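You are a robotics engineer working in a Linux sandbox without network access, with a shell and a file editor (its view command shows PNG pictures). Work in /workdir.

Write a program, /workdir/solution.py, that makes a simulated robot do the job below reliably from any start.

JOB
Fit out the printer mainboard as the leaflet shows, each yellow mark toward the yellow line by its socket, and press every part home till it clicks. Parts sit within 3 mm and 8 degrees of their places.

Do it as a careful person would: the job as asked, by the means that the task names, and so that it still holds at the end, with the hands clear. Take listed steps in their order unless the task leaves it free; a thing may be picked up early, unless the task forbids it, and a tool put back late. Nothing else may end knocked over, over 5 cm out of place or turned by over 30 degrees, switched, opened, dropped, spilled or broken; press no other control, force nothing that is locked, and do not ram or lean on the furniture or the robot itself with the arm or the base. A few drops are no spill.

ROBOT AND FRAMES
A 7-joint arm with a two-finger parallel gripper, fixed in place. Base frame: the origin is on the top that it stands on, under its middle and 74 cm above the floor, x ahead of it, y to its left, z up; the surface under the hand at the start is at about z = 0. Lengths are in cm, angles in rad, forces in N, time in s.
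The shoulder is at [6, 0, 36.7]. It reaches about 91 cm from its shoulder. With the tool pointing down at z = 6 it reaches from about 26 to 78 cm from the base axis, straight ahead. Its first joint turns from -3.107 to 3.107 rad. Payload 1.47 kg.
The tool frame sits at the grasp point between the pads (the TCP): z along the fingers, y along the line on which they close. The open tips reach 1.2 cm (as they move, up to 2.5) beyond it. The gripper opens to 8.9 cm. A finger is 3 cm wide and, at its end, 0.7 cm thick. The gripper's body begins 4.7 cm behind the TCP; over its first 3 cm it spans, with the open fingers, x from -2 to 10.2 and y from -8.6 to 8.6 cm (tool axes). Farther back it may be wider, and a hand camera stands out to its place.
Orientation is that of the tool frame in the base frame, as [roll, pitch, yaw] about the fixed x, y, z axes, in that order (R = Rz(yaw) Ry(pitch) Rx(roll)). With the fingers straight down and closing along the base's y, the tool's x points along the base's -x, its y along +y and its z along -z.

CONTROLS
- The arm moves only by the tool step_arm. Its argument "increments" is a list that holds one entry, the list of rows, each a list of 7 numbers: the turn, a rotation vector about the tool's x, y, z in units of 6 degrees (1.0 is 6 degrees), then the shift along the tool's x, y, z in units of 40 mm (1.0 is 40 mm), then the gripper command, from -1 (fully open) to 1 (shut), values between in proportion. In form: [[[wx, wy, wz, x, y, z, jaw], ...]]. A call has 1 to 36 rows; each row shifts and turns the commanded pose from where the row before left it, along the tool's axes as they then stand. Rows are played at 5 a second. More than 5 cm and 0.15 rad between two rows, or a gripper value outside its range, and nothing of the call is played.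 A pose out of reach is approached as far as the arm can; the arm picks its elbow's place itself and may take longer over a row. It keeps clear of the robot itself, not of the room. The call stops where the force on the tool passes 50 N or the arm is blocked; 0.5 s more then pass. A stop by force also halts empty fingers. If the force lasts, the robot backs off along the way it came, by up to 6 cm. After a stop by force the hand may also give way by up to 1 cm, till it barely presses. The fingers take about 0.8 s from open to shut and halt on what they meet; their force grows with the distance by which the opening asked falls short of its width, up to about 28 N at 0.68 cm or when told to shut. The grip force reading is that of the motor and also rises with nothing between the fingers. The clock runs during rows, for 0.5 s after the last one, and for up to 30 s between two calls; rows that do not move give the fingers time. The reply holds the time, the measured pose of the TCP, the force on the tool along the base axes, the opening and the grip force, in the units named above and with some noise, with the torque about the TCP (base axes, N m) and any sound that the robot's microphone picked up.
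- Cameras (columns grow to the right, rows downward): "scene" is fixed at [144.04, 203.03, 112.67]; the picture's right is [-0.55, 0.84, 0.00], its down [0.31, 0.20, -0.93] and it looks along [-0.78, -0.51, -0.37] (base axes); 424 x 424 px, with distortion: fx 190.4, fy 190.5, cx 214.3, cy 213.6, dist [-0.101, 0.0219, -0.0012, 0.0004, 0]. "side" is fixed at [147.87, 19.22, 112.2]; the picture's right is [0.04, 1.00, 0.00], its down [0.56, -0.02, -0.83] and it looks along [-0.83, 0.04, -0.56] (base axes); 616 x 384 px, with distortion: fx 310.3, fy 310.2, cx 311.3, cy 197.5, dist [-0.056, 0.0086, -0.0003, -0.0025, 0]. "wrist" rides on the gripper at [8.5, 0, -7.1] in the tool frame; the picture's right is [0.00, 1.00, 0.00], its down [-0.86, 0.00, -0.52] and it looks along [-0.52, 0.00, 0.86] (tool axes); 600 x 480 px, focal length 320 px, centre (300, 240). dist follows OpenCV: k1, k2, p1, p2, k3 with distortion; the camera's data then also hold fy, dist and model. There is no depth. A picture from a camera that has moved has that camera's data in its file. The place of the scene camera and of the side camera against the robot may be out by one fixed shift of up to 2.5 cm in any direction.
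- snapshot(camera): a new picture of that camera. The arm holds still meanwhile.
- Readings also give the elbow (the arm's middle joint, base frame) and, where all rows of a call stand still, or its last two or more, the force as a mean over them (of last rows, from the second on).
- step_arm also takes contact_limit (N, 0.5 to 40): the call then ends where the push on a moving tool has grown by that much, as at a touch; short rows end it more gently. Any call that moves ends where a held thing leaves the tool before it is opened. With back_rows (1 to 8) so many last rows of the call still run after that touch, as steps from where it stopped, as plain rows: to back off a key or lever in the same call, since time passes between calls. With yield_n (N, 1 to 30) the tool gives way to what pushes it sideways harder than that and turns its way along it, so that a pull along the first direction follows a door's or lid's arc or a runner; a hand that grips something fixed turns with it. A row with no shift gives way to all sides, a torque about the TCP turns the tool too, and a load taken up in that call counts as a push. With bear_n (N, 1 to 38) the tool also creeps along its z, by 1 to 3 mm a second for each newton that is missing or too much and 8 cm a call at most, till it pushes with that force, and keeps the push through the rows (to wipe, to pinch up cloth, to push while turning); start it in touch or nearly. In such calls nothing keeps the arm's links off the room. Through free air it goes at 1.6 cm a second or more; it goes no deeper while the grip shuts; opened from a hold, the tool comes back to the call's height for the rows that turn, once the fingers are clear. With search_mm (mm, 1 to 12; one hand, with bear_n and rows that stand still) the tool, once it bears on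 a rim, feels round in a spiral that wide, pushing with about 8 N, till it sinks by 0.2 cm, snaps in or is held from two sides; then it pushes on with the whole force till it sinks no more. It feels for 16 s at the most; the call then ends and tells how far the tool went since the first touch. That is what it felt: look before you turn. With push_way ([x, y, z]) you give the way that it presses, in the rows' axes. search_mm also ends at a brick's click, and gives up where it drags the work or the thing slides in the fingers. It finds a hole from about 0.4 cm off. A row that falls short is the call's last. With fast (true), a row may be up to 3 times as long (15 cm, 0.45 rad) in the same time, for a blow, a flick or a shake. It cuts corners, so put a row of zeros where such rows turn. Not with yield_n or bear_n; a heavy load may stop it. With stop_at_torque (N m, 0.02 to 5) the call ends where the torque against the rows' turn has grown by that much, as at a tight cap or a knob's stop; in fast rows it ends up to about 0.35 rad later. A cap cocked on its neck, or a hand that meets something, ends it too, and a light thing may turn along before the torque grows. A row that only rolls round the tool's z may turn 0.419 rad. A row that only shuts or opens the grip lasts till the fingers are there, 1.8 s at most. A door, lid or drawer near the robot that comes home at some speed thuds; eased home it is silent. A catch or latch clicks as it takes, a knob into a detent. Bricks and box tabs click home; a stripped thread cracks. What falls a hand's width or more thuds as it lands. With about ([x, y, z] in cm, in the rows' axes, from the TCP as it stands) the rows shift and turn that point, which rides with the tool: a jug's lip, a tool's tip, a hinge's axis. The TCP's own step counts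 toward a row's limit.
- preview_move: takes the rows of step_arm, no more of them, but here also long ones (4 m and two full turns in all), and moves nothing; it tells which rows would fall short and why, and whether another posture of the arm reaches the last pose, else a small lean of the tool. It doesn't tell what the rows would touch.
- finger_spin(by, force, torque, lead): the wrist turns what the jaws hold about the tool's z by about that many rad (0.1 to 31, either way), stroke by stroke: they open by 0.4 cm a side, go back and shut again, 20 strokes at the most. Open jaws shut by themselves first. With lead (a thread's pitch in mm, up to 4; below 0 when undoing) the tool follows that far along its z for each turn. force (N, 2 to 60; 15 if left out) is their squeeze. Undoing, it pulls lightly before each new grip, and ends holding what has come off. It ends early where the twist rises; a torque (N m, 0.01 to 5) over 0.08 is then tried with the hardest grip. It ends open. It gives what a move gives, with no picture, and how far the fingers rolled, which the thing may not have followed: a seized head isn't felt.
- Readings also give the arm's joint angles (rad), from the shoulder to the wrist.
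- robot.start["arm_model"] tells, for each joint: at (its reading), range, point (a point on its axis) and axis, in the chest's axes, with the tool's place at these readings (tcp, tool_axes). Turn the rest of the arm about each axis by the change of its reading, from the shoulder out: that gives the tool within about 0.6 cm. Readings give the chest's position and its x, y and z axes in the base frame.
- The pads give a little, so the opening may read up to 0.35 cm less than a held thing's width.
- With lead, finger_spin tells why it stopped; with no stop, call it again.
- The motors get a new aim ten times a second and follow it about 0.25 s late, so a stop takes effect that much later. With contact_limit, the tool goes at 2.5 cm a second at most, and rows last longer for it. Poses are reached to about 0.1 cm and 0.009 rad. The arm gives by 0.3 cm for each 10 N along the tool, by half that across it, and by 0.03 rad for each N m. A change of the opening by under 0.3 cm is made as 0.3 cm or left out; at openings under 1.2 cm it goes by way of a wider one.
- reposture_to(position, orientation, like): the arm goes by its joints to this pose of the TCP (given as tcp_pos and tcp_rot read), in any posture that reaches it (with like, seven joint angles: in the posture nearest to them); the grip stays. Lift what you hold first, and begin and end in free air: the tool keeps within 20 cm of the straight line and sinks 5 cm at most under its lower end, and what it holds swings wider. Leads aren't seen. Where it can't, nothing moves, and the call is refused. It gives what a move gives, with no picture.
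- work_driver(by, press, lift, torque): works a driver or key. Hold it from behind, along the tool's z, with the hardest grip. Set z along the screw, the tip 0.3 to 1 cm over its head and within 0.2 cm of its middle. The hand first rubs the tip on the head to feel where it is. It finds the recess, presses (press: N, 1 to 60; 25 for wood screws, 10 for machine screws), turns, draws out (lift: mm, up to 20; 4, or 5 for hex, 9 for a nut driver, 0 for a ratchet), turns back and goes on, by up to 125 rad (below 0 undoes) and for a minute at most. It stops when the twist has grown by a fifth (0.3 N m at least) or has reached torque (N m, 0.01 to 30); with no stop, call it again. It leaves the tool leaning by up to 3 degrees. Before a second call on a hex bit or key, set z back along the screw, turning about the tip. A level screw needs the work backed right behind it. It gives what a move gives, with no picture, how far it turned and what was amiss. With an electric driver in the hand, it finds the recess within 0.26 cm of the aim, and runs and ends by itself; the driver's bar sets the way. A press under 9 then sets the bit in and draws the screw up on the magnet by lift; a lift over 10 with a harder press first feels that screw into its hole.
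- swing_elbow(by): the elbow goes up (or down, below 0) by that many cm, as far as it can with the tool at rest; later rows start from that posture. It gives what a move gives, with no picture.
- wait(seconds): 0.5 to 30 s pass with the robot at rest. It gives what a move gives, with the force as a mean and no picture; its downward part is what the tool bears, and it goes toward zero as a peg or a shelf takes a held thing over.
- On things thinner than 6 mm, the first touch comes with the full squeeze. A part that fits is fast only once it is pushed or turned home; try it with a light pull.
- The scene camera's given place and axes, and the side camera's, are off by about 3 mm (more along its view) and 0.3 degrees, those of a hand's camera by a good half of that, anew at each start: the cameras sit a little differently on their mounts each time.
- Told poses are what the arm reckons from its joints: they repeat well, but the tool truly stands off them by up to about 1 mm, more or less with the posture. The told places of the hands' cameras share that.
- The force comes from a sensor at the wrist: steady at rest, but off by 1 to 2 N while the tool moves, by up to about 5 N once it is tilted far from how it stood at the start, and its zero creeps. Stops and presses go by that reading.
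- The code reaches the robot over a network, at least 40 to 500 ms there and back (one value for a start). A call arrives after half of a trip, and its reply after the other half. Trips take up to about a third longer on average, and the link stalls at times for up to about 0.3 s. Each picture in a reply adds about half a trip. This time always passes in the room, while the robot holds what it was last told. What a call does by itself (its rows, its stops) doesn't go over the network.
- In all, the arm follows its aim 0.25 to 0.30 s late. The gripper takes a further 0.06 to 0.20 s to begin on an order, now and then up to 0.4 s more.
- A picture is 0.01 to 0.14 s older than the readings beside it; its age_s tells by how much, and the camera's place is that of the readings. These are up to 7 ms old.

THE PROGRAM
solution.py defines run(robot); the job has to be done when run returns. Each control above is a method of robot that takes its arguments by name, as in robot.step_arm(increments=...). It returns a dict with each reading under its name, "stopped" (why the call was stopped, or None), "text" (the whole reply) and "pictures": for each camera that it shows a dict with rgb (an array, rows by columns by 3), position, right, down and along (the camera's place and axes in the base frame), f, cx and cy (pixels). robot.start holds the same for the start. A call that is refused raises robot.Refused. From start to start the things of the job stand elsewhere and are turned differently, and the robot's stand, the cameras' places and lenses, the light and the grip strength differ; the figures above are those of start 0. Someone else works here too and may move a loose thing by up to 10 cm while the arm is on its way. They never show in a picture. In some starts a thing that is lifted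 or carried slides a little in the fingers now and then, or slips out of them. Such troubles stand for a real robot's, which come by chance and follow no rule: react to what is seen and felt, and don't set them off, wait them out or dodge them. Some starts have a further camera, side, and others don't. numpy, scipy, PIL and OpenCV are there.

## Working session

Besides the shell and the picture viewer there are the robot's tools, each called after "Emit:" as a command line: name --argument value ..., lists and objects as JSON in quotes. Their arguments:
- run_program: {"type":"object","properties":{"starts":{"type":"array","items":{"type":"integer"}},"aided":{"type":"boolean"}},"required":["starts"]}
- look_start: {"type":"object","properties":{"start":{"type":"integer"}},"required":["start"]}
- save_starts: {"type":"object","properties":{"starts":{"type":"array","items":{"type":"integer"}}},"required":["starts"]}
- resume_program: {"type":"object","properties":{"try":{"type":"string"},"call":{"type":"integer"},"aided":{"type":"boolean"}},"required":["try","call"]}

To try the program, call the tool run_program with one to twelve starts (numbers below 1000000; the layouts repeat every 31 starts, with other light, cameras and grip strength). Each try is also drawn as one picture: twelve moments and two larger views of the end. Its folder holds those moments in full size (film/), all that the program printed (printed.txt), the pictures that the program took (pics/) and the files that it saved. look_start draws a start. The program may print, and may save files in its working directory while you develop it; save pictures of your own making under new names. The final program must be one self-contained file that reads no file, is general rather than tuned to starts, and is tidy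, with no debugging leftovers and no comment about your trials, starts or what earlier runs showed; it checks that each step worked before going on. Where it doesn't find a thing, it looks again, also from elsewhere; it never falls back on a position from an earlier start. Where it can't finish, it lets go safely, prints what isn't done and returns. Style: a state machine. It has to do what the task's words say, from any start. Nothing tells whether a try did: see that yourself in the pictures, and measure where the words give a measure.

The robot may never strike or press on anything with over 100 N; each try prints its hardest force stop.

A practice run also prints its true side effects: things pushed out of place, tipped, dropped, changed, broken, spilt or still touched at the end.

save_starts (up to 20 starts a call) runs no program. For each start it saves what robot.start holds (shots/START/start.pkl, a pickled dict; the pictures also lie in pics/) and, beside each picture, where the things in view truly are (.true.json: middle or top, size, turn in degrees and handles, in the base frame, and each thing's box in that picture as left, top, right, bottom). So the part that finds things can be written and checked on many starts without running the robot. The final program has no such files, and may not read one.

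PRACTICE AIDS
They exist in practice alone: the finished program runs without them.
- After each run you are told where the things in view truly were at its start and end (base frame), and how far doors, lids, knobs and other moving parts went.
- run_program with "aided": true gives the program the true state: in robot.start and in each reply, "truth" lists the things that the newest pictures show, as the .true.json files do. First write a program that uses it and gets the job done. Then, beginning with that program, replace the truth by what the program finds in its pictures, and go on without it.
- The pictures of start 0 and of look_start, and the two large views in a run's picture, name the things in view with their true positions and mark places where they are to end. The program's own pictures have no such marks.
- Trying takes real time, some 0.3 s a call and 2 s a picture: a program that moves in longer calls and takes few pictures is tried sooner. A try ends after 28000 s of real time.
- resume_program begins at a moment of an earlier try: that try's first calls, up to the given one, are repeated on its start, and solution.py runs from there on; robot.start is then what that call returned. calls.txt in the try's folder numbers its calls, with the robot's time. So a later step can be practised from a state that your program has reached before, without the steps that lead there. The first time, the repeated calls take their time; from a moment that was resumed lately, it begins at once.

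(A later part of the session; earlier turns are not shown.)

```bash
cd /workdir && cat src/d_arm.py src/e_plan.py
```

```text
# ---------------------------------------------------------------- the arm

class Blocked(Exception):
    """The arm did not get to where it was sent."""


class NoWay(Blocked):
    """The robot refused a move."""


class Slipped(Exception):
    """The held part has left the fingers."""


class KitMoved(Exception):
    """The kit is no longer where it was last seen."""


def pointing_down(position, yaw):
    """The tool pointing straight down, with its x axis, the camera's side, at that yaw."""
    return level(*position, yaw) @ pose(turn=(np.pi, 0, 0))


class Kinematics:
    """The arm's chain of joints."""

    SPARE = np.array([0.1, 0.1, 0.1, 0.04, 0.1, 0.1, 0.12])

    def __init__(self, start):
        model = start["arm_model"]
        chest = pose(start["chest position"], np.transpose(start["chest axes"]))
        self.zero, self.limits = np.array(model["at"]), np.array(model["range"])
        self.pivots, self.axes = apply(chest, model["point"]), unit(model["axis"] @ chest[:3, :3].T)
        self.tool = chest @ pose(model["tcp"], Rotation.from_matrix(np.transpose(model["tool_axes"])).as_matrix())
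        self.shoulder = self.pivots[1]

    def azimuth(self, point):
        return np.arctan2(point[1] - self.shoulder[1], point[0] - self.shoulder[0])

    def inward(self, point):
        return unit((self.shoulder - point) * (1, 1, 0))

    def forward(self, joints):
        """The tool's pose, and the joints' pivots and axes."""
        T, pivots, axes = np.eye(4), [], []
        turns = Rotation.from_rotvec(self.axes * (joints - self.zero)[:, None]).as_matrix()
        for pivot, axis, R in zip(self.pivots, self.axes, turns):
            pivots.append(apply(T, pivot))
            axes.append(T[:3, :3] @ axis)
            T = T @ pose(pivot - R @ pivot, R)
        return T @ self.tool, np.array(pivots), np.array(axes)

    def posture(self, target, near=None):
        """Joint angles, elbow up or near those given, that reach a pose with room to spare; else None."""
        bearing = self.azimuth(apply(target, (0, 0, -20)))
        roll = wrap(bearing - np.arctan2(target[0, 1], -target[1, 1]))
        joints = np.array([bearing, 0, 0, 2.0, 0, 1.14, roll] if near is None else near)
        ease = np.array([1, 1, 0.3, 1, 1, 1, 1])
        for _ in range(40):
            tool, pivots, axes = self.forward(joints)
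            error = np.r_[(target[:3, 3] - tool[:3, 3]) / 30, twist(target @ inverse(tool))[3:]]
            slopes = np.vstack([np.cross(axes, tool[:3, 3] - pivots).T / 30, axes.T])
            if np.linalg.norm(error) < 1e-3:
                joints[6] = wrap(joints[6])
                roomy = ((self.limits[:, 0] + self.SPARE < joints) & (joints < self.limits[:, 1] - self.SPARE)).all()
                return joints if roomy and np.linalg.svd(slopes)[1][-1] > 0.07 else None
            slopes *= ease
            step = ease * (slopes.T @ np.linalg.solve(slopes @ slopes.T + 2e-3 * np.eye(6), error))
            joints += step / max(1, np.abs(step).max() / 0.3)
        return None

    def underside(self, joints):
        """Points under and beside the forearm and the wrist."""
        pivots = self.forward(joints)[1]
        spine = np.vstack([np.linspace(pivots[3], pivots[5], 6), pivots[6]])
        ring = [(4.5 * np.cos(a), 4.5 * np.sin(a), -4) for a in circle(8)] + [(0, 0, -6)]
        return (spine[:, None] + ring).reshape(-1, 3)


class Arm:
    """Moves the robot and keeps its readings. aim is the commanded pose, tool the measured one."""

    def __init__(self, robot):
        self.robot, self.kinematics = robot, Kinematics(robot.start)
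        self.jaw, self.held_width = -1.0, None
        self.clicked = self.popped = False      # whether a part was heard going home, or coming out
        self.read(robot.start)
        self.aim = self.tool

    def read(self, reply):
        self.tool = pose(reply["tcp_pos"], Rotation.from_euler("xyz", reply["tcp_rot"]).as_matrix())
        self.joints, self.force = np.array(reply["joint angles"]), np.array(reply["contact_force"])
        self.opening = reply["opening"]
        self.clicked |= "snap" in str(reply.get("heard"))
        self.popped |= "pop" in str(reply.get("heard"))

    def call(self, control, target, pressing=False, **arguments):
        """Runs a control that leads to target; tells whether it ran to its end."""
        try:
            reply = control(**arguments)
        except self.robot.Refused as refusal:
            raise NoWay(str(refusal)) from refusal
        self.read(reply)
        lag = twist(inverse(target) @ self.tool)
        if reply["stopped"] or any("out of reach" in name for name in reply):
            self.aim = self.tool
        elif pressing:
            self.aim = target
        else:
            share = 1 if np.linalg.norm(lag[:3]) > 0.25 else 0.3
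            self.aim = target @ pose(share * lag[:3], share * lag[3:])
        if self.held_width and (self.opening < 0.6 * self.held_width or "left" in str(reply["stopped"])):
            self.held_width = None
            raise Slipped
        return not reply["stopped"] and (pressing or np.linalg.norm(lag[:3]) < 0.6)

    def glide(self, *targets, stride=3.0, **options):
        """Goes through poses on straight lines, stride cm a row; tells whether it got there."""
        rows, reached = [], [self.aim]
        for target in targets:
            start = reached[-1]
            shift, turn = np.split(twist(inverse(start) @ target), 2)
            count = int(max(np.linalg.norm(shift) / stride, np.linalg.norm(turn) / 0.14)) + 1
            for share in np.arange(1, count + 1) / count:
                reached.append(start @ pose(share * shift, share * turn))
                step = twist(inverse(reached[-2]) @ reached[-1])
                rows.append([*(step[3:] / np.radians(6)).tolist(), *(step[:3] / 4).tolist(), self.jaw])
        if len(rows) > 36:
            return (self.call(self.robot.step_arm, reached[36], increments=[rows[:36]], **options)
                    and self.glide(*reached[37:], stride=stride, **options))
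        return self.call(self.robot.step_arm, reached[-1], increments=[rows], **options)

    def go(self, *targets, **options):
        if not self.glide(*targets, **options):
            raise Blocked("a move fell short")

    def swing(self, target, joints, halvings=3):
        """Goes to a pose by the joints, in several stages if the robot finds no way in one."""
        angles = Rotation.from_matrix(target[:3, :3]).as_euler("xyz")
        try:
            if not self.call(self.robot.reposture_to, target, position=target[:3, 3].tolist(),
                             orientation=angles.tolist(), like=joints.tolist()):
                raise Blocked("a swing fell short")
        except NoWay:
            if not halvings:
                raise
            halfway = (self.joints + joints) / 2
            self.swing(self.kinematics.forward(halfway)[0], halfway, halvings - 1)
            self.swing(target, joints, halvings - 1)

    def settle(self):
        self.call(self.robot.wait, self.aim, pressing=True, seconds=0.5)

    def set_opening(self, opening, wait=True):
        self.jaw, self.held_width = float(np.clip(1 - opening / 4.44, -1, 1)), None
        if wait:
            self.call(self.robot.step_arm, self.aim, pressing=True, increments=[[[0.0] * 6 + [self.jaw]]])


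# ---------------------------------------------------------------- planning a grasp

class Terrain:
    """How high things stand at each spot of the table."""

    CELL, CORNER, SIZE = 0.1, np.array([-30, -90]), (1900, 1400)
    LEAFLET_SPACE = Shape([box("table", 0, 28 + 0.36 * z, 66, 30 - 0.72 * z, 0, z + 2) for z in range(0, 27, 2)])
    ROBOT_STAND = Shape([box("black", 0, 4, 27, 34, 0, 10), box("steel", 6, 0, 11, 11, 0, 44),
                         box("black", -10, 17, 8, 8, 0, 120)])

    def __init__(self, scene, kit):
        scene = scene + [(self.LEAFLET_SPACE, kit), (self.ROBOT_STAND, np.eye(4))]
        self.fine = np.zeros(self.SIZE, np.float32)
        for corners in sorted(np.vstack([apply(T, shape.corners) for shape, T in scene]), key=lambda c: c[:, 2].max()):
            hull = cv2.convexHull(((corners[:, :2] - self.CORNER) / self.CELL * 16).astype(np.int32))
            cv2.fillConvexPoly(self.fine, hull, corners[:, 2].max(), shift=4)
        self.fine = cv2.morphologyEx(self.fine, cv2.MORPH_CLOSE, np.ones((3, 3)))
        self.coarse = cv2.dilate(self.fine, np.ones((21, 21)))

    def height(self, points, coarse=False):
        x, y = np.moveaxis(np.rint((points[..., :2] - self.CORNER) / self.CELL).astype(int), -1, 0)
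        return (self.coarse if coarse else self.fine)[y.clip(0, self.SIZE[0] - 1), x.clip(0, self.SIZE[1] - 1)]

    def clearance(self, points, coarse=False):
        """The least height of a set of points over what lies under them."""
        return (points[..., 2] - self.height(points, coarse)).min(-1)


# A finger's outside: across it, out from its pad and back from its tip. Then the hand behind it.
FINGER = np.vstack([grid(np.linspace(-1.5, 1.5, 9), (0, 0.37, 0.75), [0]),
                    grid((-1.5, 1.5), (0, 0.45, 0.9), (-0.35, -0.7, -1.1)),
                    grid((-1.5, 1.5), (0, 0.6, 1.15), (-1.6, -2.2, -3)),
                    grid(np.linspace(-1, 1, 5), [1.15], [-1.6])])
KNUCKLE = np.vstack([grid((-1, 1), [1], [-4]), grid((-1, 1), [3], [-5.5])])
HAND = np.vstack([grid(np.arange(-2, 10.1, 2), np.arange(-4, 4.1, 2), [-4.7]),
                  grid((-2, 0, 2), (-7, -6, 6, 7), [-4.7]),
                  grid((-4, 4), (-4, -2, 0, 2, 4), (-7.7, -10, -12, -15))])


def both_fingers(points, openings):
    """Points of a finger for both sides in the tool frame, at one opening or several."""
    openings = np.asarray(openings, float)
    shift = np.stack([0 * openings, openings / 2, fingertip(openings)], -1)
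    points = points + shift[..., None, :]
    return np.concatenate([points, points * (1, -1, 1)], -2)


# The tool's attitudes in a part's frame: closing along one of its axes, leaning about that axis.
ATTITUDES = np.array([
    (pose(turn=closing) @ pose(turn=(np.pi, 0, 0)) @ pose(turn=(0, lean, 0)))[:3, :3]
    for closing in [(0, 0, yaw) for yaw in circle(4)] + [(side * np.pi / 2, 0, 0) for side in SIDES]
    for lean in circle(48)])


@lru_cache(None)
def holds(kind, attitude):
    """The ways to hold a part in one attitude: TCP positions along the tool's axes, widths, costs."""
    R = ATTITUDES[attitude]
    points, normals, _, areas = kind.shape.surface
    (x, y, z), facing = (points @ R).T, normals @ R[:, 1]
    areas = areas * (points[:, 2] > -0.01)
    middle = np.multiply(kind.crown, (1, 1, 0.5)) @ R[:, 0]
    tips = np.arange(z.min() + 0.2, z.max() + 0.3, 0.06)[:, None]
    found = []
    for aside in np.arange(-2, 2.1, 0.2):
        off = np.abs(x - middle - aside)
        between, touched = (off < 1.6) & (z < tips + 0.06), (off < 1.4) & (z < tips - 0.08)
        faces = [np.where(between, side * y, -9).max(1, keepdims=True) for side in SIDES]
        area = np.min([(touched & (side * facing > 0.985) & (side * y > face - 0.07)) @ areas
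                       for side, face in zip(SIDES, faces)], 0)
        width = (faces[0] + faces[1]).clip(0, 7)
        cost = 0.6 / np.sqrt(area + 1e-6) + 0.15 * abs(aside) + 0.05 * (tips.max() - tips[:, 0])
        found.append(np.column_stack([middle + aside + 0 * tips, (faces[0] - faces[1]) / 2,
                                      tips - fingertip(width), width, cost])[area > 0.1])
    found = np.vstack(found)
    return found[:, :3], found[:, 3], found[:, 4]


@dataclass
class Goal:
    """A pose to bring a part to, in the kit's frame."""
    place: np.ndarray
    what: str               # "socket", "foam" or "flat"
    cost: float = 0.0


@dataclass
class Move:
    """One grasp that takes a part to a goal."""
    goal: Goal
    spin: np.ndarray        # which of its like-looking turns the part is taken to have
    grasp: np.ndarray       # the tool in the part's frame
    width: float
    gaps: tuple             # how much wider the fingers open to take it and to let it go
    fall: float             # how far over the goal it has to be let go
    cost: float
    retried: bool = False


class Planner:
    """Finds a grasp that the arm reaches, and that has room, both at a part and at its goal."""

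    LEAST_ROOM = {"socket": 0.2, "foam": -0.2, "flat": -0.5}

    def __init__(self, kinematics, terrain, kit, kind, shunned):
        self.kinematics, self.terrain, self.kit, self.kind = kinematics, terrain, kit, kind
        self.shunned = shunned
        self.strains, self.ratings = {}, {}

    def strain(self, tool):
        """How awkward a tool pose, and the way down to it, is for the arm; inf if out of reach."""
        key = (*tool[:3, 3].round(0), *tool[:3, :3].round(2).flat)
        if key not in self.strains:
            self.strains[key] = np.inf
            low = self.kinematics.posture(tool)
            high = None if low is None else self.kinematics.posture(raised(tool, 8))
            if (high is not None and np.abs(high - low).max() < 1
                    and self.terrain.clearance(self.kinematics.underside(low)) > 1):
                self.strains[key] = 0.02 * low[6] ** 2 + 0.05 * low[4] ** 2 + 0.3 * low[2] ** 2
        return self.strains[key] + sum(1.0 for other in self.shunned if distance(tool, other) < 2
                                       and np.abs(tool[:3, :3] - other[:3, :3]).max() < 0.1)

    def room(self, frame, positions, openings):
        """The hand's clearance for several holds of a part; frame has the tool's axes."""
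        fingers = apply(frame, positions[:, None] + both_fingers(FINGER, openings))
        bulk = np.concatenate([positions[:, None] + both_fingers(KNUCKLE, openings), positions[:, None] + HAND], 1)
        return np.minimum(self.terrain.clearance(fingers), self.terrain.clearance(apply(frame, bulk), True) - 0.6)

    def rate(self, place, attitude, least):
        """For each hold of a part at a place: its cost, the fingers' gap and the hand's clearance."""
        key = place.tobytes(), attitude, least
        if key not in self.ratings:
            frame = self.kit @ place @ pose(turn=ATTITUDES[attitude])
            strain = self.strain(frame @ pose(self.kind.shape.centre @ ATTITUDES[attitude] - 2.3 * UP))
            self.ratings[key] = None
            if strain < np.inf:
                positions, widths, _ = holds(self.kind, attitude)
                # The fingers are also tried shut too far, so that they pinch nothing else.
                shut, narrow, wide = (self.room(frame, positions, widths + gap) for gap in (-0.4, 0.7, 1.2))
                room = np.minimum(shut, narrow)
                if (room > least).any():
                    costs = np.where(room > least, strain + 0.2 * (wide <= least) + (0.2 - room).clip(0), np.inf)
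                    self.ratings[key] = costs, np.where(wide > least, 1.0, 0.6), room
        return self.ratings[key]

    def plan(self, place, goals):
        """The cheapest move of a part from its place on the kit to one of the goals, or None."""
        options, best = [], None
        for spin, goal in product([level(0, 0, 0, yaw) for yaw in circle(self.kind.turns)], goals):
            rises = np.array([T[2, :3] @ ATTITUDES for T in (place @ spin, goal.place)])
            leans = np.arccos(-rises[..., 2].clip(-1, 1))
            costs = goal.cost + (leans ** 2 + 0.3 * leans + rises[..., 1] ** 2).sum(0)
            suits = ((leans < 1.1) & (rises[..., 0] > -0.62) & (np.abs(rises[..., 1]) < 0.7)).all(0)
            suits &= (leans[1] < 0.42) | (goal.what != "socket")
            suits[48:] &= self.kind.turns <= 2
            options += [(costs[attitude], spin, goal, attitude) for attitude in np.flatnonzero(suits)]
        for cost, spin, goal, attitude in sorted(options, key=lambda option: option[0]):
            if best and cost + 0.5 > best.cost:
                break
            take = self.rate(place @ spin, attitude, 0.04)
            put = take and self.rate(goal.place, attitude, self.LEAST_ROOM[goal.what])
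            if not put:
                continue
            positions, widths, costs = holds(self.kind, attitude)
            falls = (0.05 - put[2]).clip(0)
            costs = costs + cost + take[0] + put[0] + falls
            k = costs.argmin()
            if costs[k] < (best.cost if best else np.inf):
                grasp = pose(turn=ATTITUDES[attitude]) @ pose(positions[k])
                best = Move(goal, spin, grasp, widths[k], (take[1][k], put[1][k]), falls[k], costs[k])
        return best

    def flat_goals(self, place, attitudes):
        """Poses on the clearest spots of the wood, or where the part lies, if that is clear."""
        spots = np.vstack([place[:3, 3], grid(np.arange(-28.0, 29), np.arange(-7.0, 7), [0])])
        radii = np.arange(0, 5.1, 0.25)
        rings = np.array([[(r * np.cos(a), r * np.sin(a), 0) for a in circle(24)] for r in radii])
        heights = self.terrain.height(apply(self.kit, spots[:, None, None] + rings))
        even = (np.abs(heights - heights[:, :1]) < 0.15).all(2)
        clear = radii[even.cumprod(1).sum(1) - 1]
        goals, chosen = [], []
        for k in np.argsort(-clear, kind="stable"):
            if clear[k] < self.kind.shape.radius + 0.5 or len(chosen) == 3:
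                break
            if all(np.linalg.norm(spots[k] - other) > 6 for other in chosen):
                chosen.append(spots[k])
                floor = WOOD_TOP if heights[k, 0, 0] > 0.7 else 0.0
                for yaw, attitude in product(circle(12), attitudes):
                    T = level(*spots[k, :2], 0, yaw) @ attitude @ pose(-self.kind.shape.centre)
                    T = raised(T, floor - apply(T, self.kind.shape.surface[0])[:, 2].min())
                    goals.append(Goal(T, "flat", 0.1 * (5 - clear[k]) + 0.005 * distance(T, place)))
        return goals

    def next_move(self, part):
        """Straight to the socket if it can be done; else stands the part up, or lays it out for that."""
        move = self.plan(part.place, [Goal(part.socket, "socket")])
        if move:
            return move
        upright, sideways = [np.eye(4)], LYING
        if self.kind.turns > 2:
            # A round part may be let go aslant: it tips the rest of the way by itself.
            upright, sideways = ([pose(turn=(0, np.radians(angle), 0)) for angle in angles]
                                 for angles in ((0, 22.5), (90, 105)))
        if self.kind.stands:
            standing = self.flat_goals(part.place, upright)
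        else:
            standing = [Goal(foam @ level(0, 0, 0, yaw), "foam") for foam in part.foams for yaw in circle(2)]
        move = self.plan(part.place, standing)
        if move:
            return move
        lying = self.flat_goals(part.place, sideways)
        for _ in range(8):
            move = self.plan(part.place, lying)
            if not move or self.plan(move.goal.place, standing):
                return move
            lying = [goal for goal in lying if goal is not move.goal]
        return None
```

```bash
cd /workdir && cat src/f_job.py; cat dev/h_log.py
```

```text
# ---------------------------------------------------------------- the job

@dataclass(eq=False)
class Part:
    """One part to be fitted. Its poses are in the kit's frame."""
    kind: Kind
    seat: np.ndarray                                # its socket in the mainboard's frame
    socket: np.ndarray = field(default_factory=pose)
    place: np.ndarray = None                        # where it was last seen, or left
    foams: list = field(default_factory=list)       # pads that it can be stood in
    home: bool = False


class Job:
    """The state machine. Each state is a method that returns the next state, or None at the end."""

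    TRAVEL_HEIGHT = 13.0    # of the TCP
    PICKS = 14              # per part
    FORCES = {"foam": (2.5, 2.5), "socket": (14, 31), "press": (20, 38)}    # light and firm
    FEELS = [(0, 0), (0, 0), (0.14, 0), (-0.14, 0), (0, 0.12), (0, -0.12), (0.28, 0), (-0.28, 0),
             (0.14, 0.14), (-0.14, -0.14), (0.14, -0.14), (-0.14, 0.14)]

    def __init__(self, robot):
        self.robot, self.arm = robot, Arm(robot)
        self.kinematics = self.arm.kinematics
        self.parts = [Part(kind, level(x, y, kind.seat)) for kind in KINDS for x, y in kind.sockets]
        self.kit, self.board, self.foams = None, np.eye(4), []
        self.mount = inverse(self.arm.tool) @ camera_pose(robot.start["pictures"]["wrist"])
        self.gains = np.ones(3)
        self.part = self.move = None
        self.held = None                    # the part's pose in the tool frame
        self.slid = self.pressed = False
        self.picks = self.setbacks = self.reviews = 0
        self.shunned = []

    def run(self):
        state = self.seek_kit
        while state:
            try:
                state = state()
            except Slipped:
                state = self.after_slip
            except (Blocked, KitMoved) as setback:
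                self.setbacks += 1
                if self.setbacks > 25:
                    break
                state = self.seek_kit if isinstance(setback, KitMoved) else self.after_block
        self.finish()

    # ------------------------------------------------------------ what is known

    def scene(self, without=None):
        things = [(TRAY, np.eye(4)), (MAINBOARD, self.board)] + self.foams + [
            (part.kind.shape, part.place) for part in self.parts if part is not without and part.place is not None]
        return [(shape, self.kit @ place) for shape, place in things]

    def around(self, shape):
        return [thing for thing in self.scene(self.part) if thing[0] is not shape]

    def note_board(self, T):
        """Notes where the mainboard is. Goals and fitted parts share the sockets' poses, and follow."""
        self.board = inverse(self.kit) @ T
        for part in self.parts:
            part.socket[:] = self.board @ part.seat

    def planner(self):
        terrain = Terrain(self.scene(self.part), self.kit)
        return Planner(self.kinematics, terrain, self.kit, self.part.kind, self.shunned)

    def note_place(self, T):
        """Notes where the present part is; a round one is given its handiest turn."""
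        place = inverse(self.kit) @ T
        if self.part.kind.turns > 2:
            centre, z = apply(place, self.part.kind.shape.centre), place[:3, 2]
            z = UP * np.sign(z[2]) if abs(z[2]) > 0.985 else unit(z * (1, 1, abs(z[2]) > 0.15))
            x = np.array([1.0, 0, 0]) if abs(z[2]) == 1 else unit(np.cross(UP, z))
            place = pose(centre, np.column_stack([x, np.cross(z, x), z])) @ pose(-self.part.kind.shape.centre)
        self.part.place = place

    # ------------------------------------------------------------ moving and looking

    def clear(self, terrain, joints):
        tool = self.kinematics.forward(joints)[0]
        points = apply(tool, np.vstack([HAND, grid((-2, 2), (-2, 2), [4.5])]))
        return terrain.clearance(np.vstack([points, self.kinematics.underside(joints)])) > 0.5

    def rise(self, height):
        if self.arm.tool[2, 3] < height - 0.5:
            self.arm.glide(raised(self.arm.aim, height - self.arm.aim[2, 3]))

    def travel(self, target):
        """Goes up, swings over to above the target, high enough to clear everything, and comes down."""
        terrain = Terrain(self.scene(), self.kit)
        for height in self.TRAVEL_HEIGHT + np.array([0, 4, 9, 16, 24]):
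            ends = [raised(T, max(0, height - T[2, 3])) for T in (self.arm.tool, target)]
            start, end = (self.kinematics.posture(T, seed) for T, seed in zip(ends, (self.arm.joints, None)))
            start = self.arm.joints if start is None else start
            if end is not None and all(self.clear(terrain, joints) for joints in np.linspace(start, end, 14)[2:-1]):
                self.rise(height)
                self.arm.swing(ends[1], end)
                if distance(ends[1], target) > 0.1:
                    self.arm.go(target)
                return
        raise Blocked("no clear way")

    def viewpoint(self, point, yaw, span, slant):
        """A tool pose from which the camera sees a point from span away, leaning if it has to."""
        terrain = Terrain(self.scene(), self.kit)
        upright = pointing_down((0, 0, 0), yaw) @ pose((span * np.sin(slant) - 8.5, 0, 7.1 - span * np.cos(slant)))
        for lean in (0, 0.15, -0.15, 0.3, -0.3, 0.5, -0.5, 0.7):
            target = pose(point, lean * np.cross(UP, self.kinematics.inward(point))) @ upright
            joints = self.kinematics.posture(target)
            if joints is not None and self.clear(terrain, joints):
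                return target
        return None

    def snapshot(self):
        self.arm.settle()
        picture = self.robot.snapshot(camera="wrist")["pictures"]["wrist"]
        view = View(picture, self.arm.tool, self.mount, self.arm.opening)
        view.rgb *= self.gains
        return view

    def look(self):
        """Takes a picture, and brings the poses of the tray and the mainboard up to date with it."""
        view = self.snapshot()
        view.balance(self.scene(self.part))
        places, found, due = [], 0, 0
        for shape, T in self.scene()[:2]:
            view.expect(self.around(shape))
            guess = level(*T[:2, 3], 0, heading(T))
            count = len(view.outline(shape, guess)[0])
            if count > 25:
                fitted, edges = fit(shape, guess, [view], (0.2, 0.2, 0.04, 0.001, 0.001, 0.01), (14, 8, 4, 2))
                T, found, due = fitted if edges > 0.5 else T, found + edges * count, due + count
            places.append(T)
        if found < 0.45 * due:
            raise KitMoved
        self.kit = places[0]
        self.note_board(places[1])
        view.expect(self.scene(self.part))
        return view

    def look_around(self, point, count, span, slant, first=0.0):
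        """Views of a point from that many sides."""
        yaws = self.kinematics.azimuth(point) + first + circle(count) - circle(count).mean()
        views = []
        for yaw in yaws[::1 if self.arm.joints[6] > 0 else -1]:
            target = self.viewpoint(point, yaw, span, slant)
            if target is not None:
                self.travel(target)
                views.append(self.look())
        return views

    def sight_held(self, view, way):
        """Looks whether the part has slid that way in the fingers, and notes it if so."""
        shape, guess = self.part.kind.shape, view.tool @ self.held
        view.expect(self.scene(self.part), IN_SHADE)
        shifts = np.linspace(-1, 1, 41)
        turns = np.tile(guess[:3, :3], (len(shifts), 1, 1))
        gains = view.evidence(shape, turns, guess[:3, 3] + np.outer(shifts, way))[0]
        shifted = pose(shifts[(gains - 0.3 * np.abs(shifts)).argmax()] * way) @ guess
        seen = sight(shape, shifted, [view], 0.003 + 0.2 * np.r_[np.abs(way @ guess[:3, :3]), 0, 0, 0], (4, 3, 2))
        slid = seen.edges > 0.5 and distance(seen.place, guess) > 0.12
        if slid:
            self.held = inverse(view.tool) @ seen.place
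        return slid

    def push(self, target, light, firm):
        """Pushes the part down, step by step, toward a tool pose; tells whether it went in.

        The force stays light as long as the part stands high and has not begun to sink.
        """
        arm, stroke = self.arm, self.part.kind.stroke
        arm.go(raised(target, stroke + (1 if self.slid else 0.5)))
        zero, inward = arm.force, self.kinematics.inward(target[:3, 3])
        arm.glide(raised(target, stroke + 0.2), stride=0.2, contact_limit=4)
        aside, force, met = np.zeros(3), np.zeros(3), None
        for depth in np.arange(arm.aim[2, 3] - target[2, 3] - 0.3, -2.4, -0.2):
            # The arm flexes outward under load, so its aim has to move inward.
            aside += 0.008 * force * (1, 1, 0)
            before = arm.tool
            if not arm.glide(pose(aside + 0.014 * max(force[2], 0) * inward + depth * UP) @ target, pressing=True):
                break
            force, short = arm.force - zero, arm.tool[2, 3] - target[2, 3]
            if arm.clicked or short < -0.6:
                break
            if force[2] > 2.5:
                met = short if met is None else met
                stuck = met - short < 0.05 and (self.slid or short > stroke - 0.3)
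                skid = max(np.hypot(*(arm.tool - before)[:2, 3]) / 0.2, np.hypot(*(arm.tool - target)[:2, 3]) / 0.4)
                if skid > 1 or force[2] > (light if stuck else firm):
                    return not stuck
        return arm.clicked or met is not None

    # ------------------------------------------------------------ states

    def seek_kit(self):
        """Looks down from high up, in one direction after another, till the kit is seen."""
        self.rise(42)
        for yaw, reach in ((-0.5, 52), (0.4, 52), (1.0, 52), (-1.1, 52), (-0.4, 40), (0.6, 40), (0.0, 60)):
            target = pose(self.kinematics.shoulder * (1, 1, 0)) @ level(0, 0, 0, yaw) @ pointing_down((reach, 0, 42), 0)
            self.arm.swing(target, self.kinematics.posture(target))
            view = self.snapshot()
            gains = view.greying()
            view.rgb *= gains
            seen = find_kit(view)
            if seen and seen.edges > 0.65:
                self.kit, self.gains = level(*seen.place[:2, 3], 0, heading(seen.place)), self.gains * gains
                if self.arm.held_width:
                    return self.carry
                return self.locate if self.part else self.calibrate
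        return None

    def calibrate(self):
        """Finds how the camera sits on the hand, from views of the mainboard all round."""
        middle, views = apply(self.kit, (0, 0, BOARD_TOP)), []
        for turn in (-2.3, -0.8, 0.8, 2.3):
            target = self.viewpoint(middle, self.kinematics.azimuth(middle) + turn, 19, 0.33)
            if target is not None:
                self.travel(target)
                views.append(self.snapshot())
                views[-1].balance(self.scene())
                views[-1].expect(self.around(MAINBOARD))
        board, edges = fit(MAINBOARD, self.kit, views, (1, 1, 0.03, 0.001, 0.001, 0.05),
                           (20, 14, 9, 6, 4, 3, 2), mount_play=(0.2, 0.2, 0.3, 0.005, 0.005, 0.005))
        if edges < 0.65:
            raise KitMoved
        self.mount = inverse(views[0].tool) @ views[0].camera
        self.kit = board
        self.note_board(board)
        return self.next_part if self.foams else self.survey

    def survey(self):
        """Finds the parts that stand in foam pads on both sides of the mainboard."""
        views = [view for side in SIDES
                 for view in self.look_around(apply(self.kit, (side * 21.5, 1.5, FOAM_TOP)), 3, 27, 0.27)]
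        for kind in sorted((kind for kind in KINDS if kind.foam), key=lambda kind: -kind.shape.radius):
            for view in views:
                view.expect(self.scene())
            for part, T in zip([part for part in self.parts if part.kind is kind], find_packed(kind, views)):
                part.place = inverse(self.kit) @ T
                part.foams = [part.place]
                self.foams.append((foam_shape(kind), part.place))
        return self.next_part

    def next_part(self):
        self.part = next((part for part in self.parts if not part.home), None)
        self.move, self.picks, self.pressed, self.arm.clicked = None, 0, False, False
        if not self.part:
            return self.review
        packed = self.part.foams and self.part.place is self.part.foams[0]
        return self.approach if packed else self.locate

    def locate(self):
        """Searches for the part, first where it was last, and measures its pose from three sides."""
        part, shape = self.part, self.part.kind.shape
        self.arm.set_opening(7, wait=False)
        likely = [self.kit @ T for T in [part.socket] + part.foams]
        stations = [(x, y, 1) for y in (-10, 4, -24) for x in (22, 0, -22)] + [(40, -4, 0), (-40, -4, 0)]
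        if part.place is not None:
            stations = [part.place[:3, 3]] * 2 + sorted(stations, key=lambda s: distance(pose(s), part.place))
        for count, station in enumerate(stations * 2):
            views = self.look_around(apply(self.kit, station), 1, 32, 0.27, first=(0, 1.6, -1.6)[count % 3])
            spots = [spot for view in views for spot in view.spots(part.kind.paint, 0.7, 0.3, 3 * shape.radius ** 2)]
            for point in merged(spots)[:5]:
                x, y, _ = apply(inverse(self.kit), point)
                if abs(x) > 50 or not -35 < y < 15 or not find_loose(shape, point, views, likely).sure:
                    continue
                seen = find_loose(shape, point, self.look_around(point, 3, 19, 0.45) or views, likely)
                if seen.sure:
                    self.note_place(seen.place)
                    return self.judge
        return None

    def in_socket(self, part, lean, height):
        x, y, z = part.place[:3, 3] - part.socket[:3, 3]
        turned = abs(wrap(heading(part.place) * part.kind.turns)) / part.kind.turns
        return np.hypot(x, y) < 0.2 and z < height and tilt(part.place) < lean and turned < 0.14

    def lodged(self):
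        return self.in_socket(self.part, 0.25, self.part.kind.stroke + 0.1)

    def judge(self):
        """Decides what the part, as it has just been seen, still needs."""
        part = self.part
        if self.arm.clicked and self.in_socket(part, 0.12, 0.3):
            part.place, part.home = part.socket, True
            return self.next_part
        self.picks += 1
        if self.picks > self.PICKS:
            return None
        low = 0.25 if self.pressed else part.kind.stroke - 0.1
        return self.press if self.in_socket(part, 0.15, low) else self.approach

    def approach(self):
        """Plans a grasp, goes above it and, where the camera sees the part from there, checks it."""
        part = self.part
        self.move = self.planner().next_move(part)
        if not self.move:
            return self.locate
        grasp = self.kit @ part.place @ self.move.spin @ self.move.grasp
        self.travel(raised(grasp, self.TRAVEL_HEIGHT - grasp[2, 3]))
        self.arm.set_opening(self.move.width + self.move.gaps[0])
        if tilt(grasp) > 2.85 and tilt(part.place) < 0.1:
            view = self.look()
            seen = sight(part.kind.shape, self.kit @ part.place, [view], (0.2, 0.2, 0.01, 0.004, 0.004, 0.03))
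            if seen.edges < 0.5:
                return self.locate
            self.note_place(seen.place)
        return self.grip

    def grip(self):
        arm, move = self.arm, self.move
        place = self.kit @ self.part.place @ move.spin
        grasp = place @ move.grasp
        way = unit(UP - grasp[2, 1] * grasp[:3, 1])
        arm.go(pose(2.5 * way) @ grasp)
        if arm.glide(pose(0.4 * way) @ grasp, stride=0.5, contact_limit=6):
            arm.glide(grasp)
            arm.set_opening(0)
            if abs(arm.opening - move.width) < 0.25:
                arm.held_width = arm.opening
                x, _, z = (inverse(arm.tool) @ grasp)[:3, 3]
                self.held = pose((x, 0, z)) @ inverse(move.grasp)
                self.slid = self.pressed = False
                # A part that sticks in its socket is only set straight: lifting it might lift the board.
                return self.insert if self.lodged() and move.goal.what == "socket" else self.carry
            arm.set_opening(arm.opening + move.gaps[0])
        self.shunned.append(grasp)
        return self.locate

    def carry(self):
        """Lifts the part and brings it over its goal."""
        arm = self.arm
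        target = self.kit @ self.move.goal.place @ inverse(self.held)
        corners = self.part.kind.shape.corners
        start, end = (raised(T, max(0, 6 - apply(T @ self.held, corners)[..., 2].min())) for T in (arm.aim, target))
        arm.go(raised(arm.aim, 0.4), raised(arm.aim, 1), start, stride=2)
        joints = self.kinematics.posture(end)
        if joints is None or min(tilt(start), tilt(end)) < 2.7 or start[2, 3] > 20:
            self.travel(end)
            return self.align
        # Turn the way round that keeps the last joint within its range.
        turn = joints[0] - joints[6] - self.kinematics.azimuth(start[:3, 3]) + arm.joints[6]
        turn += wrap(heading(end) - heading(start) - turn)
        rest = twist(inverse(level(0, 0, 0, turn) @ start) @ end)[3:]
        count = int(max(distance(start, end) / 2.8, (abs(turn) + np.linalg.norm(rest)) / 0.13)) + 1
        arm.go(*[pose(start[:3, 3] + share * (end - start)[:3, 3], share * turn * UP)
                 @ pose(turn=start[:3, :3]) @ pose(turn=share * rest) for share in np.arange(1, count + 1) / count])
        return self.align

    def align(self):
        """Looks at the goal, and at the part in the fingers, just before it is set in."""
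        if self.move.goal.what == "flat":
            return self.set_down
        self.slid |= self.sight_held(self.look(), UP)
        return self.insert

    def set_down(self):
        target = raised(self.kit @ self.move.goal.place @ inverse(self.held), self.move.fall)
        self.arm.go(raised(target, 0.8))
        self.arm.glide(raised(target, -0.1), stride=0.12, contact_limit=3)
        return self.let_go

    def insert(self):
        """Pushes the part in; where its pins stand on the rim, it looks again and feels around."""
        arm, goal = self.arm, self.move.goal
        arm.clicked = False
        for count, (x, y) in enumerate(self.FEELS):
            target = self.kit @ goal.place @ inverse(self.held)
            across = np.cross(UP, target[:3, 1])
            target[:3, 3] += x * across + y * target[:3, 1]
            if self.push(target, *self.FORCES[goal.what]):
                break
            # The touch tells the part's height, which one picture can't tell from a shift.
            misjudged = (self.kit @ goal.place - arm.tool @ self.held)[2, 3] + self.part.kind.stroke
            if self.slid or abs(misjudged) > 0.18:
                self.held, self.slid = inverse(arm.tool) @ raised(arm.tool @ self.held, misjudged), False
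                self.sight_held(self.look(), across)
            elif count == 0:
                self.look()
            arm.go(raised(arm.tool, 0.3))
        return self.let_go

    def let_go(self):
        arm = self.arm
        arm.glide(arm.tool, pressing=True)
        self.part.place = inverse(self.kit) @ arm.tool @ self.held
        arm.set_opening(arm.opening + self.move.gaps[1])
        arm.glide(raised(arm.aim, 1), raised(arm.aim, 2), raised(arm.aim, max(3, self.TRAVEL_HEIGHT - arm.aim[2, 3])))
        return self.check if self.move.goal.what == "socket" else self.locate

    def check(self):
        """Looks how the part sits in its socket."""
        part, view = self.part, self.look()
        seen = max((sight(part.kind.shape, self.kit @ raised(part.socket, height), [view],
                          (0.04, 0.04, 0.15, 0.03, 0.03, 0.03), (4, 3, 2)) for height in (0, 0.3, 0.6)),
                   key=lambda sighting: sighting.merit)
        self.note_place(seen.place)
        return self.judge if seen.sure and self.in_socket(part, 0.15, part.kind.stroke - 0.1) else self.locate

    def press(self):
        """Presses on the part with the shut fingertips."""
        arm, part, planner = self.arm, self.part, self.planner()
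        crown = apply(self.kit @ part.socket, part.kind.crown) + fingertip(0) * UP
        targets = [pointing_down(crown, heading(self.kit) + yaw) for yaw in circle(4)]
        target = min(targets, key=lambda T: planner.strain(T) - 5 * min(planner.room(T, np.zeros((1, 3)), [0])[0], 0.3))
        self.travel(raised(target, 3))
        arm.set_opening(0)
        arm.clicked, self.slid, self.pressed = False, False, True
        self.push(target, *self.FORCES["press"])
        # A part that bears the full force all the way down has clicked before.
        arm.clicked |= arm.force[2] > 30 and abs(arm.tool[2, 3] - target[2, 3]) < 0.25
        arm.go(raised(arm.tool, 0.5), raised(arm.tool, self.TRAVEL_HEIGHT - arm.tool[2, 3]))
        return self.check

    def after_slip(self):
        self.part.place = inverse(self.kit) @ level(*self.arm.tool[:2, 3], BOARD_TOP)
        self.arm.set_opening(self.move.width + self.move.gaps[1])
        return self.locate

    def after_block(self):
        """Shuns the pose that was not reached. A held part is tried once more, then taken back."""
        part, move = self.part, self.move
        if self.arm.held_width:
            self.shunned.append(self.kit @ move.goal.place @ move.grasp)
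            if move.retried:
                move.goal, move.fall = Goal(part.place @ move.spin, "flat"), 0
            move.retried = True
            return self.carry
        if move:
            self.shunned.append(self.kit @ part.place @ move.spin @ move.grasp)
        return self.locate if part else self.seek_kit

    def review(self):
        """Looks over the whole board once more."""
        views = self.look_around(apply(self.kit, (0, 0, SEAT)), 2, 24, 0.27)
        for part in self.parts:
            for view in views:
                view.expect(self.scene(part))
            seen = sight(part.kind.shape, self.kit @ part.socket, views, (0.1, 0.1, 0.2, 0.05, 0.05, 0.05), (4, 3, 2))
            part.place = inverse(self.kit) @ seen.place
            part.home = seen.sure and self.in_socket(part, 0.12, 0.25) and not self.arm.popped
        self.reviews, self.arm.popped = self.reviews + 1, False
        return None if self.reviews > 2 or all(part.home for part in self.parts) else self.next_part

    def finish(self):
        """Sets down what is still held, takes the hand clear and reports."""
        try:
            if self.arm.held_width:
                self.arm.glide(raised(self.arm.aim, -self.arm.aim[2, 3]), stride=0.4, contact_limit=3)
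                self.arm.set_opening(self.arm.opening + 1)
            self.rise(22)
        except (Blocked, Slipped):
            print("The hand could not be taken clear.")
        missing = [part.kind.name for part in self.parts if not part.home]
        print("Not done: " + ", ".join(missing) if missing else "All parts are pressed home.")


def run(robot):
    Job(robot).run()

# ======== dev harness
import pickle,time,traceback,sys,os
LOG=None; JOB=None; NS=[0]; LAST=[0]
def log(*a): print(*a,file=LOG,flush=True)
def f2(v): return '['+' '.join('%.2f'%x for x in np.ravel(v))+']'
class Spy:
    def __init__(s,r): s.r=r; s.start=r.start; s.Refused=r.Refused; s.last=r.start; s.n=0
    def __getattr__(s,name):
        def call(**kw):
            s.n+=1
            try: d=getattr(s.r,name)(**kw)
            except s.r.Refused as e: log('   REFUSED',name,e); raise
            if name=='snapshot':
                J=JOB; NS[0]+=1
                e=dict(pictures=d['pictures'],truth=d.get('truth'),state={k:v for k,v in s.last.items() if k not in('pictures','truth')},kit=J.kit,board=J.board,mount=J.mount,gains=J.gains,held=J.held,part=J.parts.index(J.part) if J.part else None,places=[p.place for p in J.parts],foams=[p.foams for p in J.parts],goal=J.move and (J.move.goal.place,J.move.goal.what),st=J.st)
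                pickle.dump(e,open(f's{NS[0]:03}_{J.st}.pkl','wb')); log(f'   #{s.n} snap',NS[0]); s.truth=d.get('truth')
            elif 'tcp_pos' in d:
                s.last=d; p=d['tcp_pos'] if JOB.kit is None else apply(inverse(JOB.kit),d['tcp_pos'])
                log(f'   #{s.n}',name[:4],'t%.0f'%d['clock'],f2(p),'F',d['contact_force'],'o',d['opening'],'j',' '.join('%.1f'%x for x in d['joint angles']),d['stopped'] or '',{k:v for k,v in d.items() if k not in s.start and not k.startswith(('joints allow','stops so','mean force'))} or '')
            return d
        return call
def _wrap():
    g=globals()
    names=list(Job.__dict__); names=names[names.index('seek_kit'):]
    for n in names:
        if n in('in_socket','lodged') or not callable(getattr(Job,n)) or n.startswith('_'): continue
        def w(self,*a,_f=getattr(Job,n),_n=n):
            self.st=_n; log('>',_n,self.part and (self.parts.index(self.part),self.part.kind.name),'cpu%.0f'%time.process_time())
            try: r=_f(self,*a)
            except (Blocked,Slipped,KitMoved) as e: log('!!',repr(e)); raise
            if _n=='calibrate': log('  mount',twist(self.mount).round(4),'gains',f2(self.gains))
            if _n=='survey': log('  missing',[p.kind.name for p in self.parts if p.place is None])
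            return r
        setattr(Job,n,w)
    def sg(shape,guess,views,*a,_f=sight):
        s=_f(shape,guess,views,*a); LAST[0]=s
        if sys._getframe(1).f_code.co_qualname.startswith('Job'): log('  sight e%.2f c%.2f g%.1f'%(s.edges,s.colours,s.gain),'d',f2(twist(inverse(guess)@s.place)),'at',f2(twist(inverse(JOB.kit)@s.place)))
        return s
    g['sight']=sg
    def fl(shape,point,views,*a,_f=find_loose):
        s=_f(shape,point,views,*a); log('  loose n%d e%.2f c%.2f g%.1f'%(len(views),s.edges,s.colours,s.gain),f2(apply(inverse(JOB.kit)@s.place,shape.centre)),'z',f2((inverse(JOB.kit)@s.place)[:3,2]),'x',f2((inverse(JOB.kit)@s.place)[:3,0])); return s
    g['find_loose']=fl
    def lk(self,_f=Job.look):
        k=self.kit; b=k@self.board; v=_f(self); log('   kit d',f2((twist(inverse(k)@self.kit)*[1,1,1,57,57,57])[[0,1,5]]),'b',f2((twist(inverse(b)@self.kit@self.board)*[1,1,1,57,57,57])[[0,1,2,5]]))
        if self.arm.held_width and self.robot.truth:
            c=apply(v.tool@self.held,self.part.kind.shape.centre); t=min((t for t in self.robot.truth if 'centre' in t),key=lambda t:np.linalg.norm(t['centre']-c))
            log('  true',f2(v.tool[:3,:3].T@(t['centre']-c)),'tilt',t.get('tilt'))
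        return v
    Job.look=lk
    def nm(self,part,_f=Planner.next_move):
        m=_f(self,part)
        if m:
            a,b=part.place@m.spin@m.grasp,m.goal.place@m.grasp
            log('  plan',m.goal.what,f2(m.goal.place[:3,3]),'close',m.grasp[:3,1].round().astype(int),'tip',f2(apply(m.grasp,(0,0,fingertip(m.width)))),'lean %.0f %.0f w %.2f'%(*np.degrees(np.arcsin([a[2,0],b[2,0]])),m.width),f2(m.gaps),'fall %.2f cost %.2f'%(m.fall,m.cost))
        else: log('!! no plan')
        return m
    Planner.next_move=nm
    def ps(self,target,*a,_f=Job.push,**k):
        r=_f(self,target,*a,**k); log('  push',('' if r else 'RIM')+'%.2f'%(self.arm.tool-target)[2,3],'click',self.arm.clicked,'F',f2(self.arm.force),'off',f2((inverse(target)@self.arm.tool)[:3,3])); return r
    Job.push=ps
    def sh(self,view,way,_f=Job.sight_held):
        h=view.tool@self.held; r=_f(self,view,way); log('  held','%.2f'%((LAST[0].place-h)[:3,3]@way),'e%.1f'%LAST[0].edges,'SLID' if r else ''); return r
    Job.sight_held=sh
def hook(job): pass
def run(robot):
    global LOG,JOB
    LOG=open('log.txt','w'); _wrap(); JOB=Job(Spy(robot)); hook(JOB)
    try: JOB.run()
    except Exception: log(traceback.format_exc()); print(traceback.format_exc()[-400:])
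```

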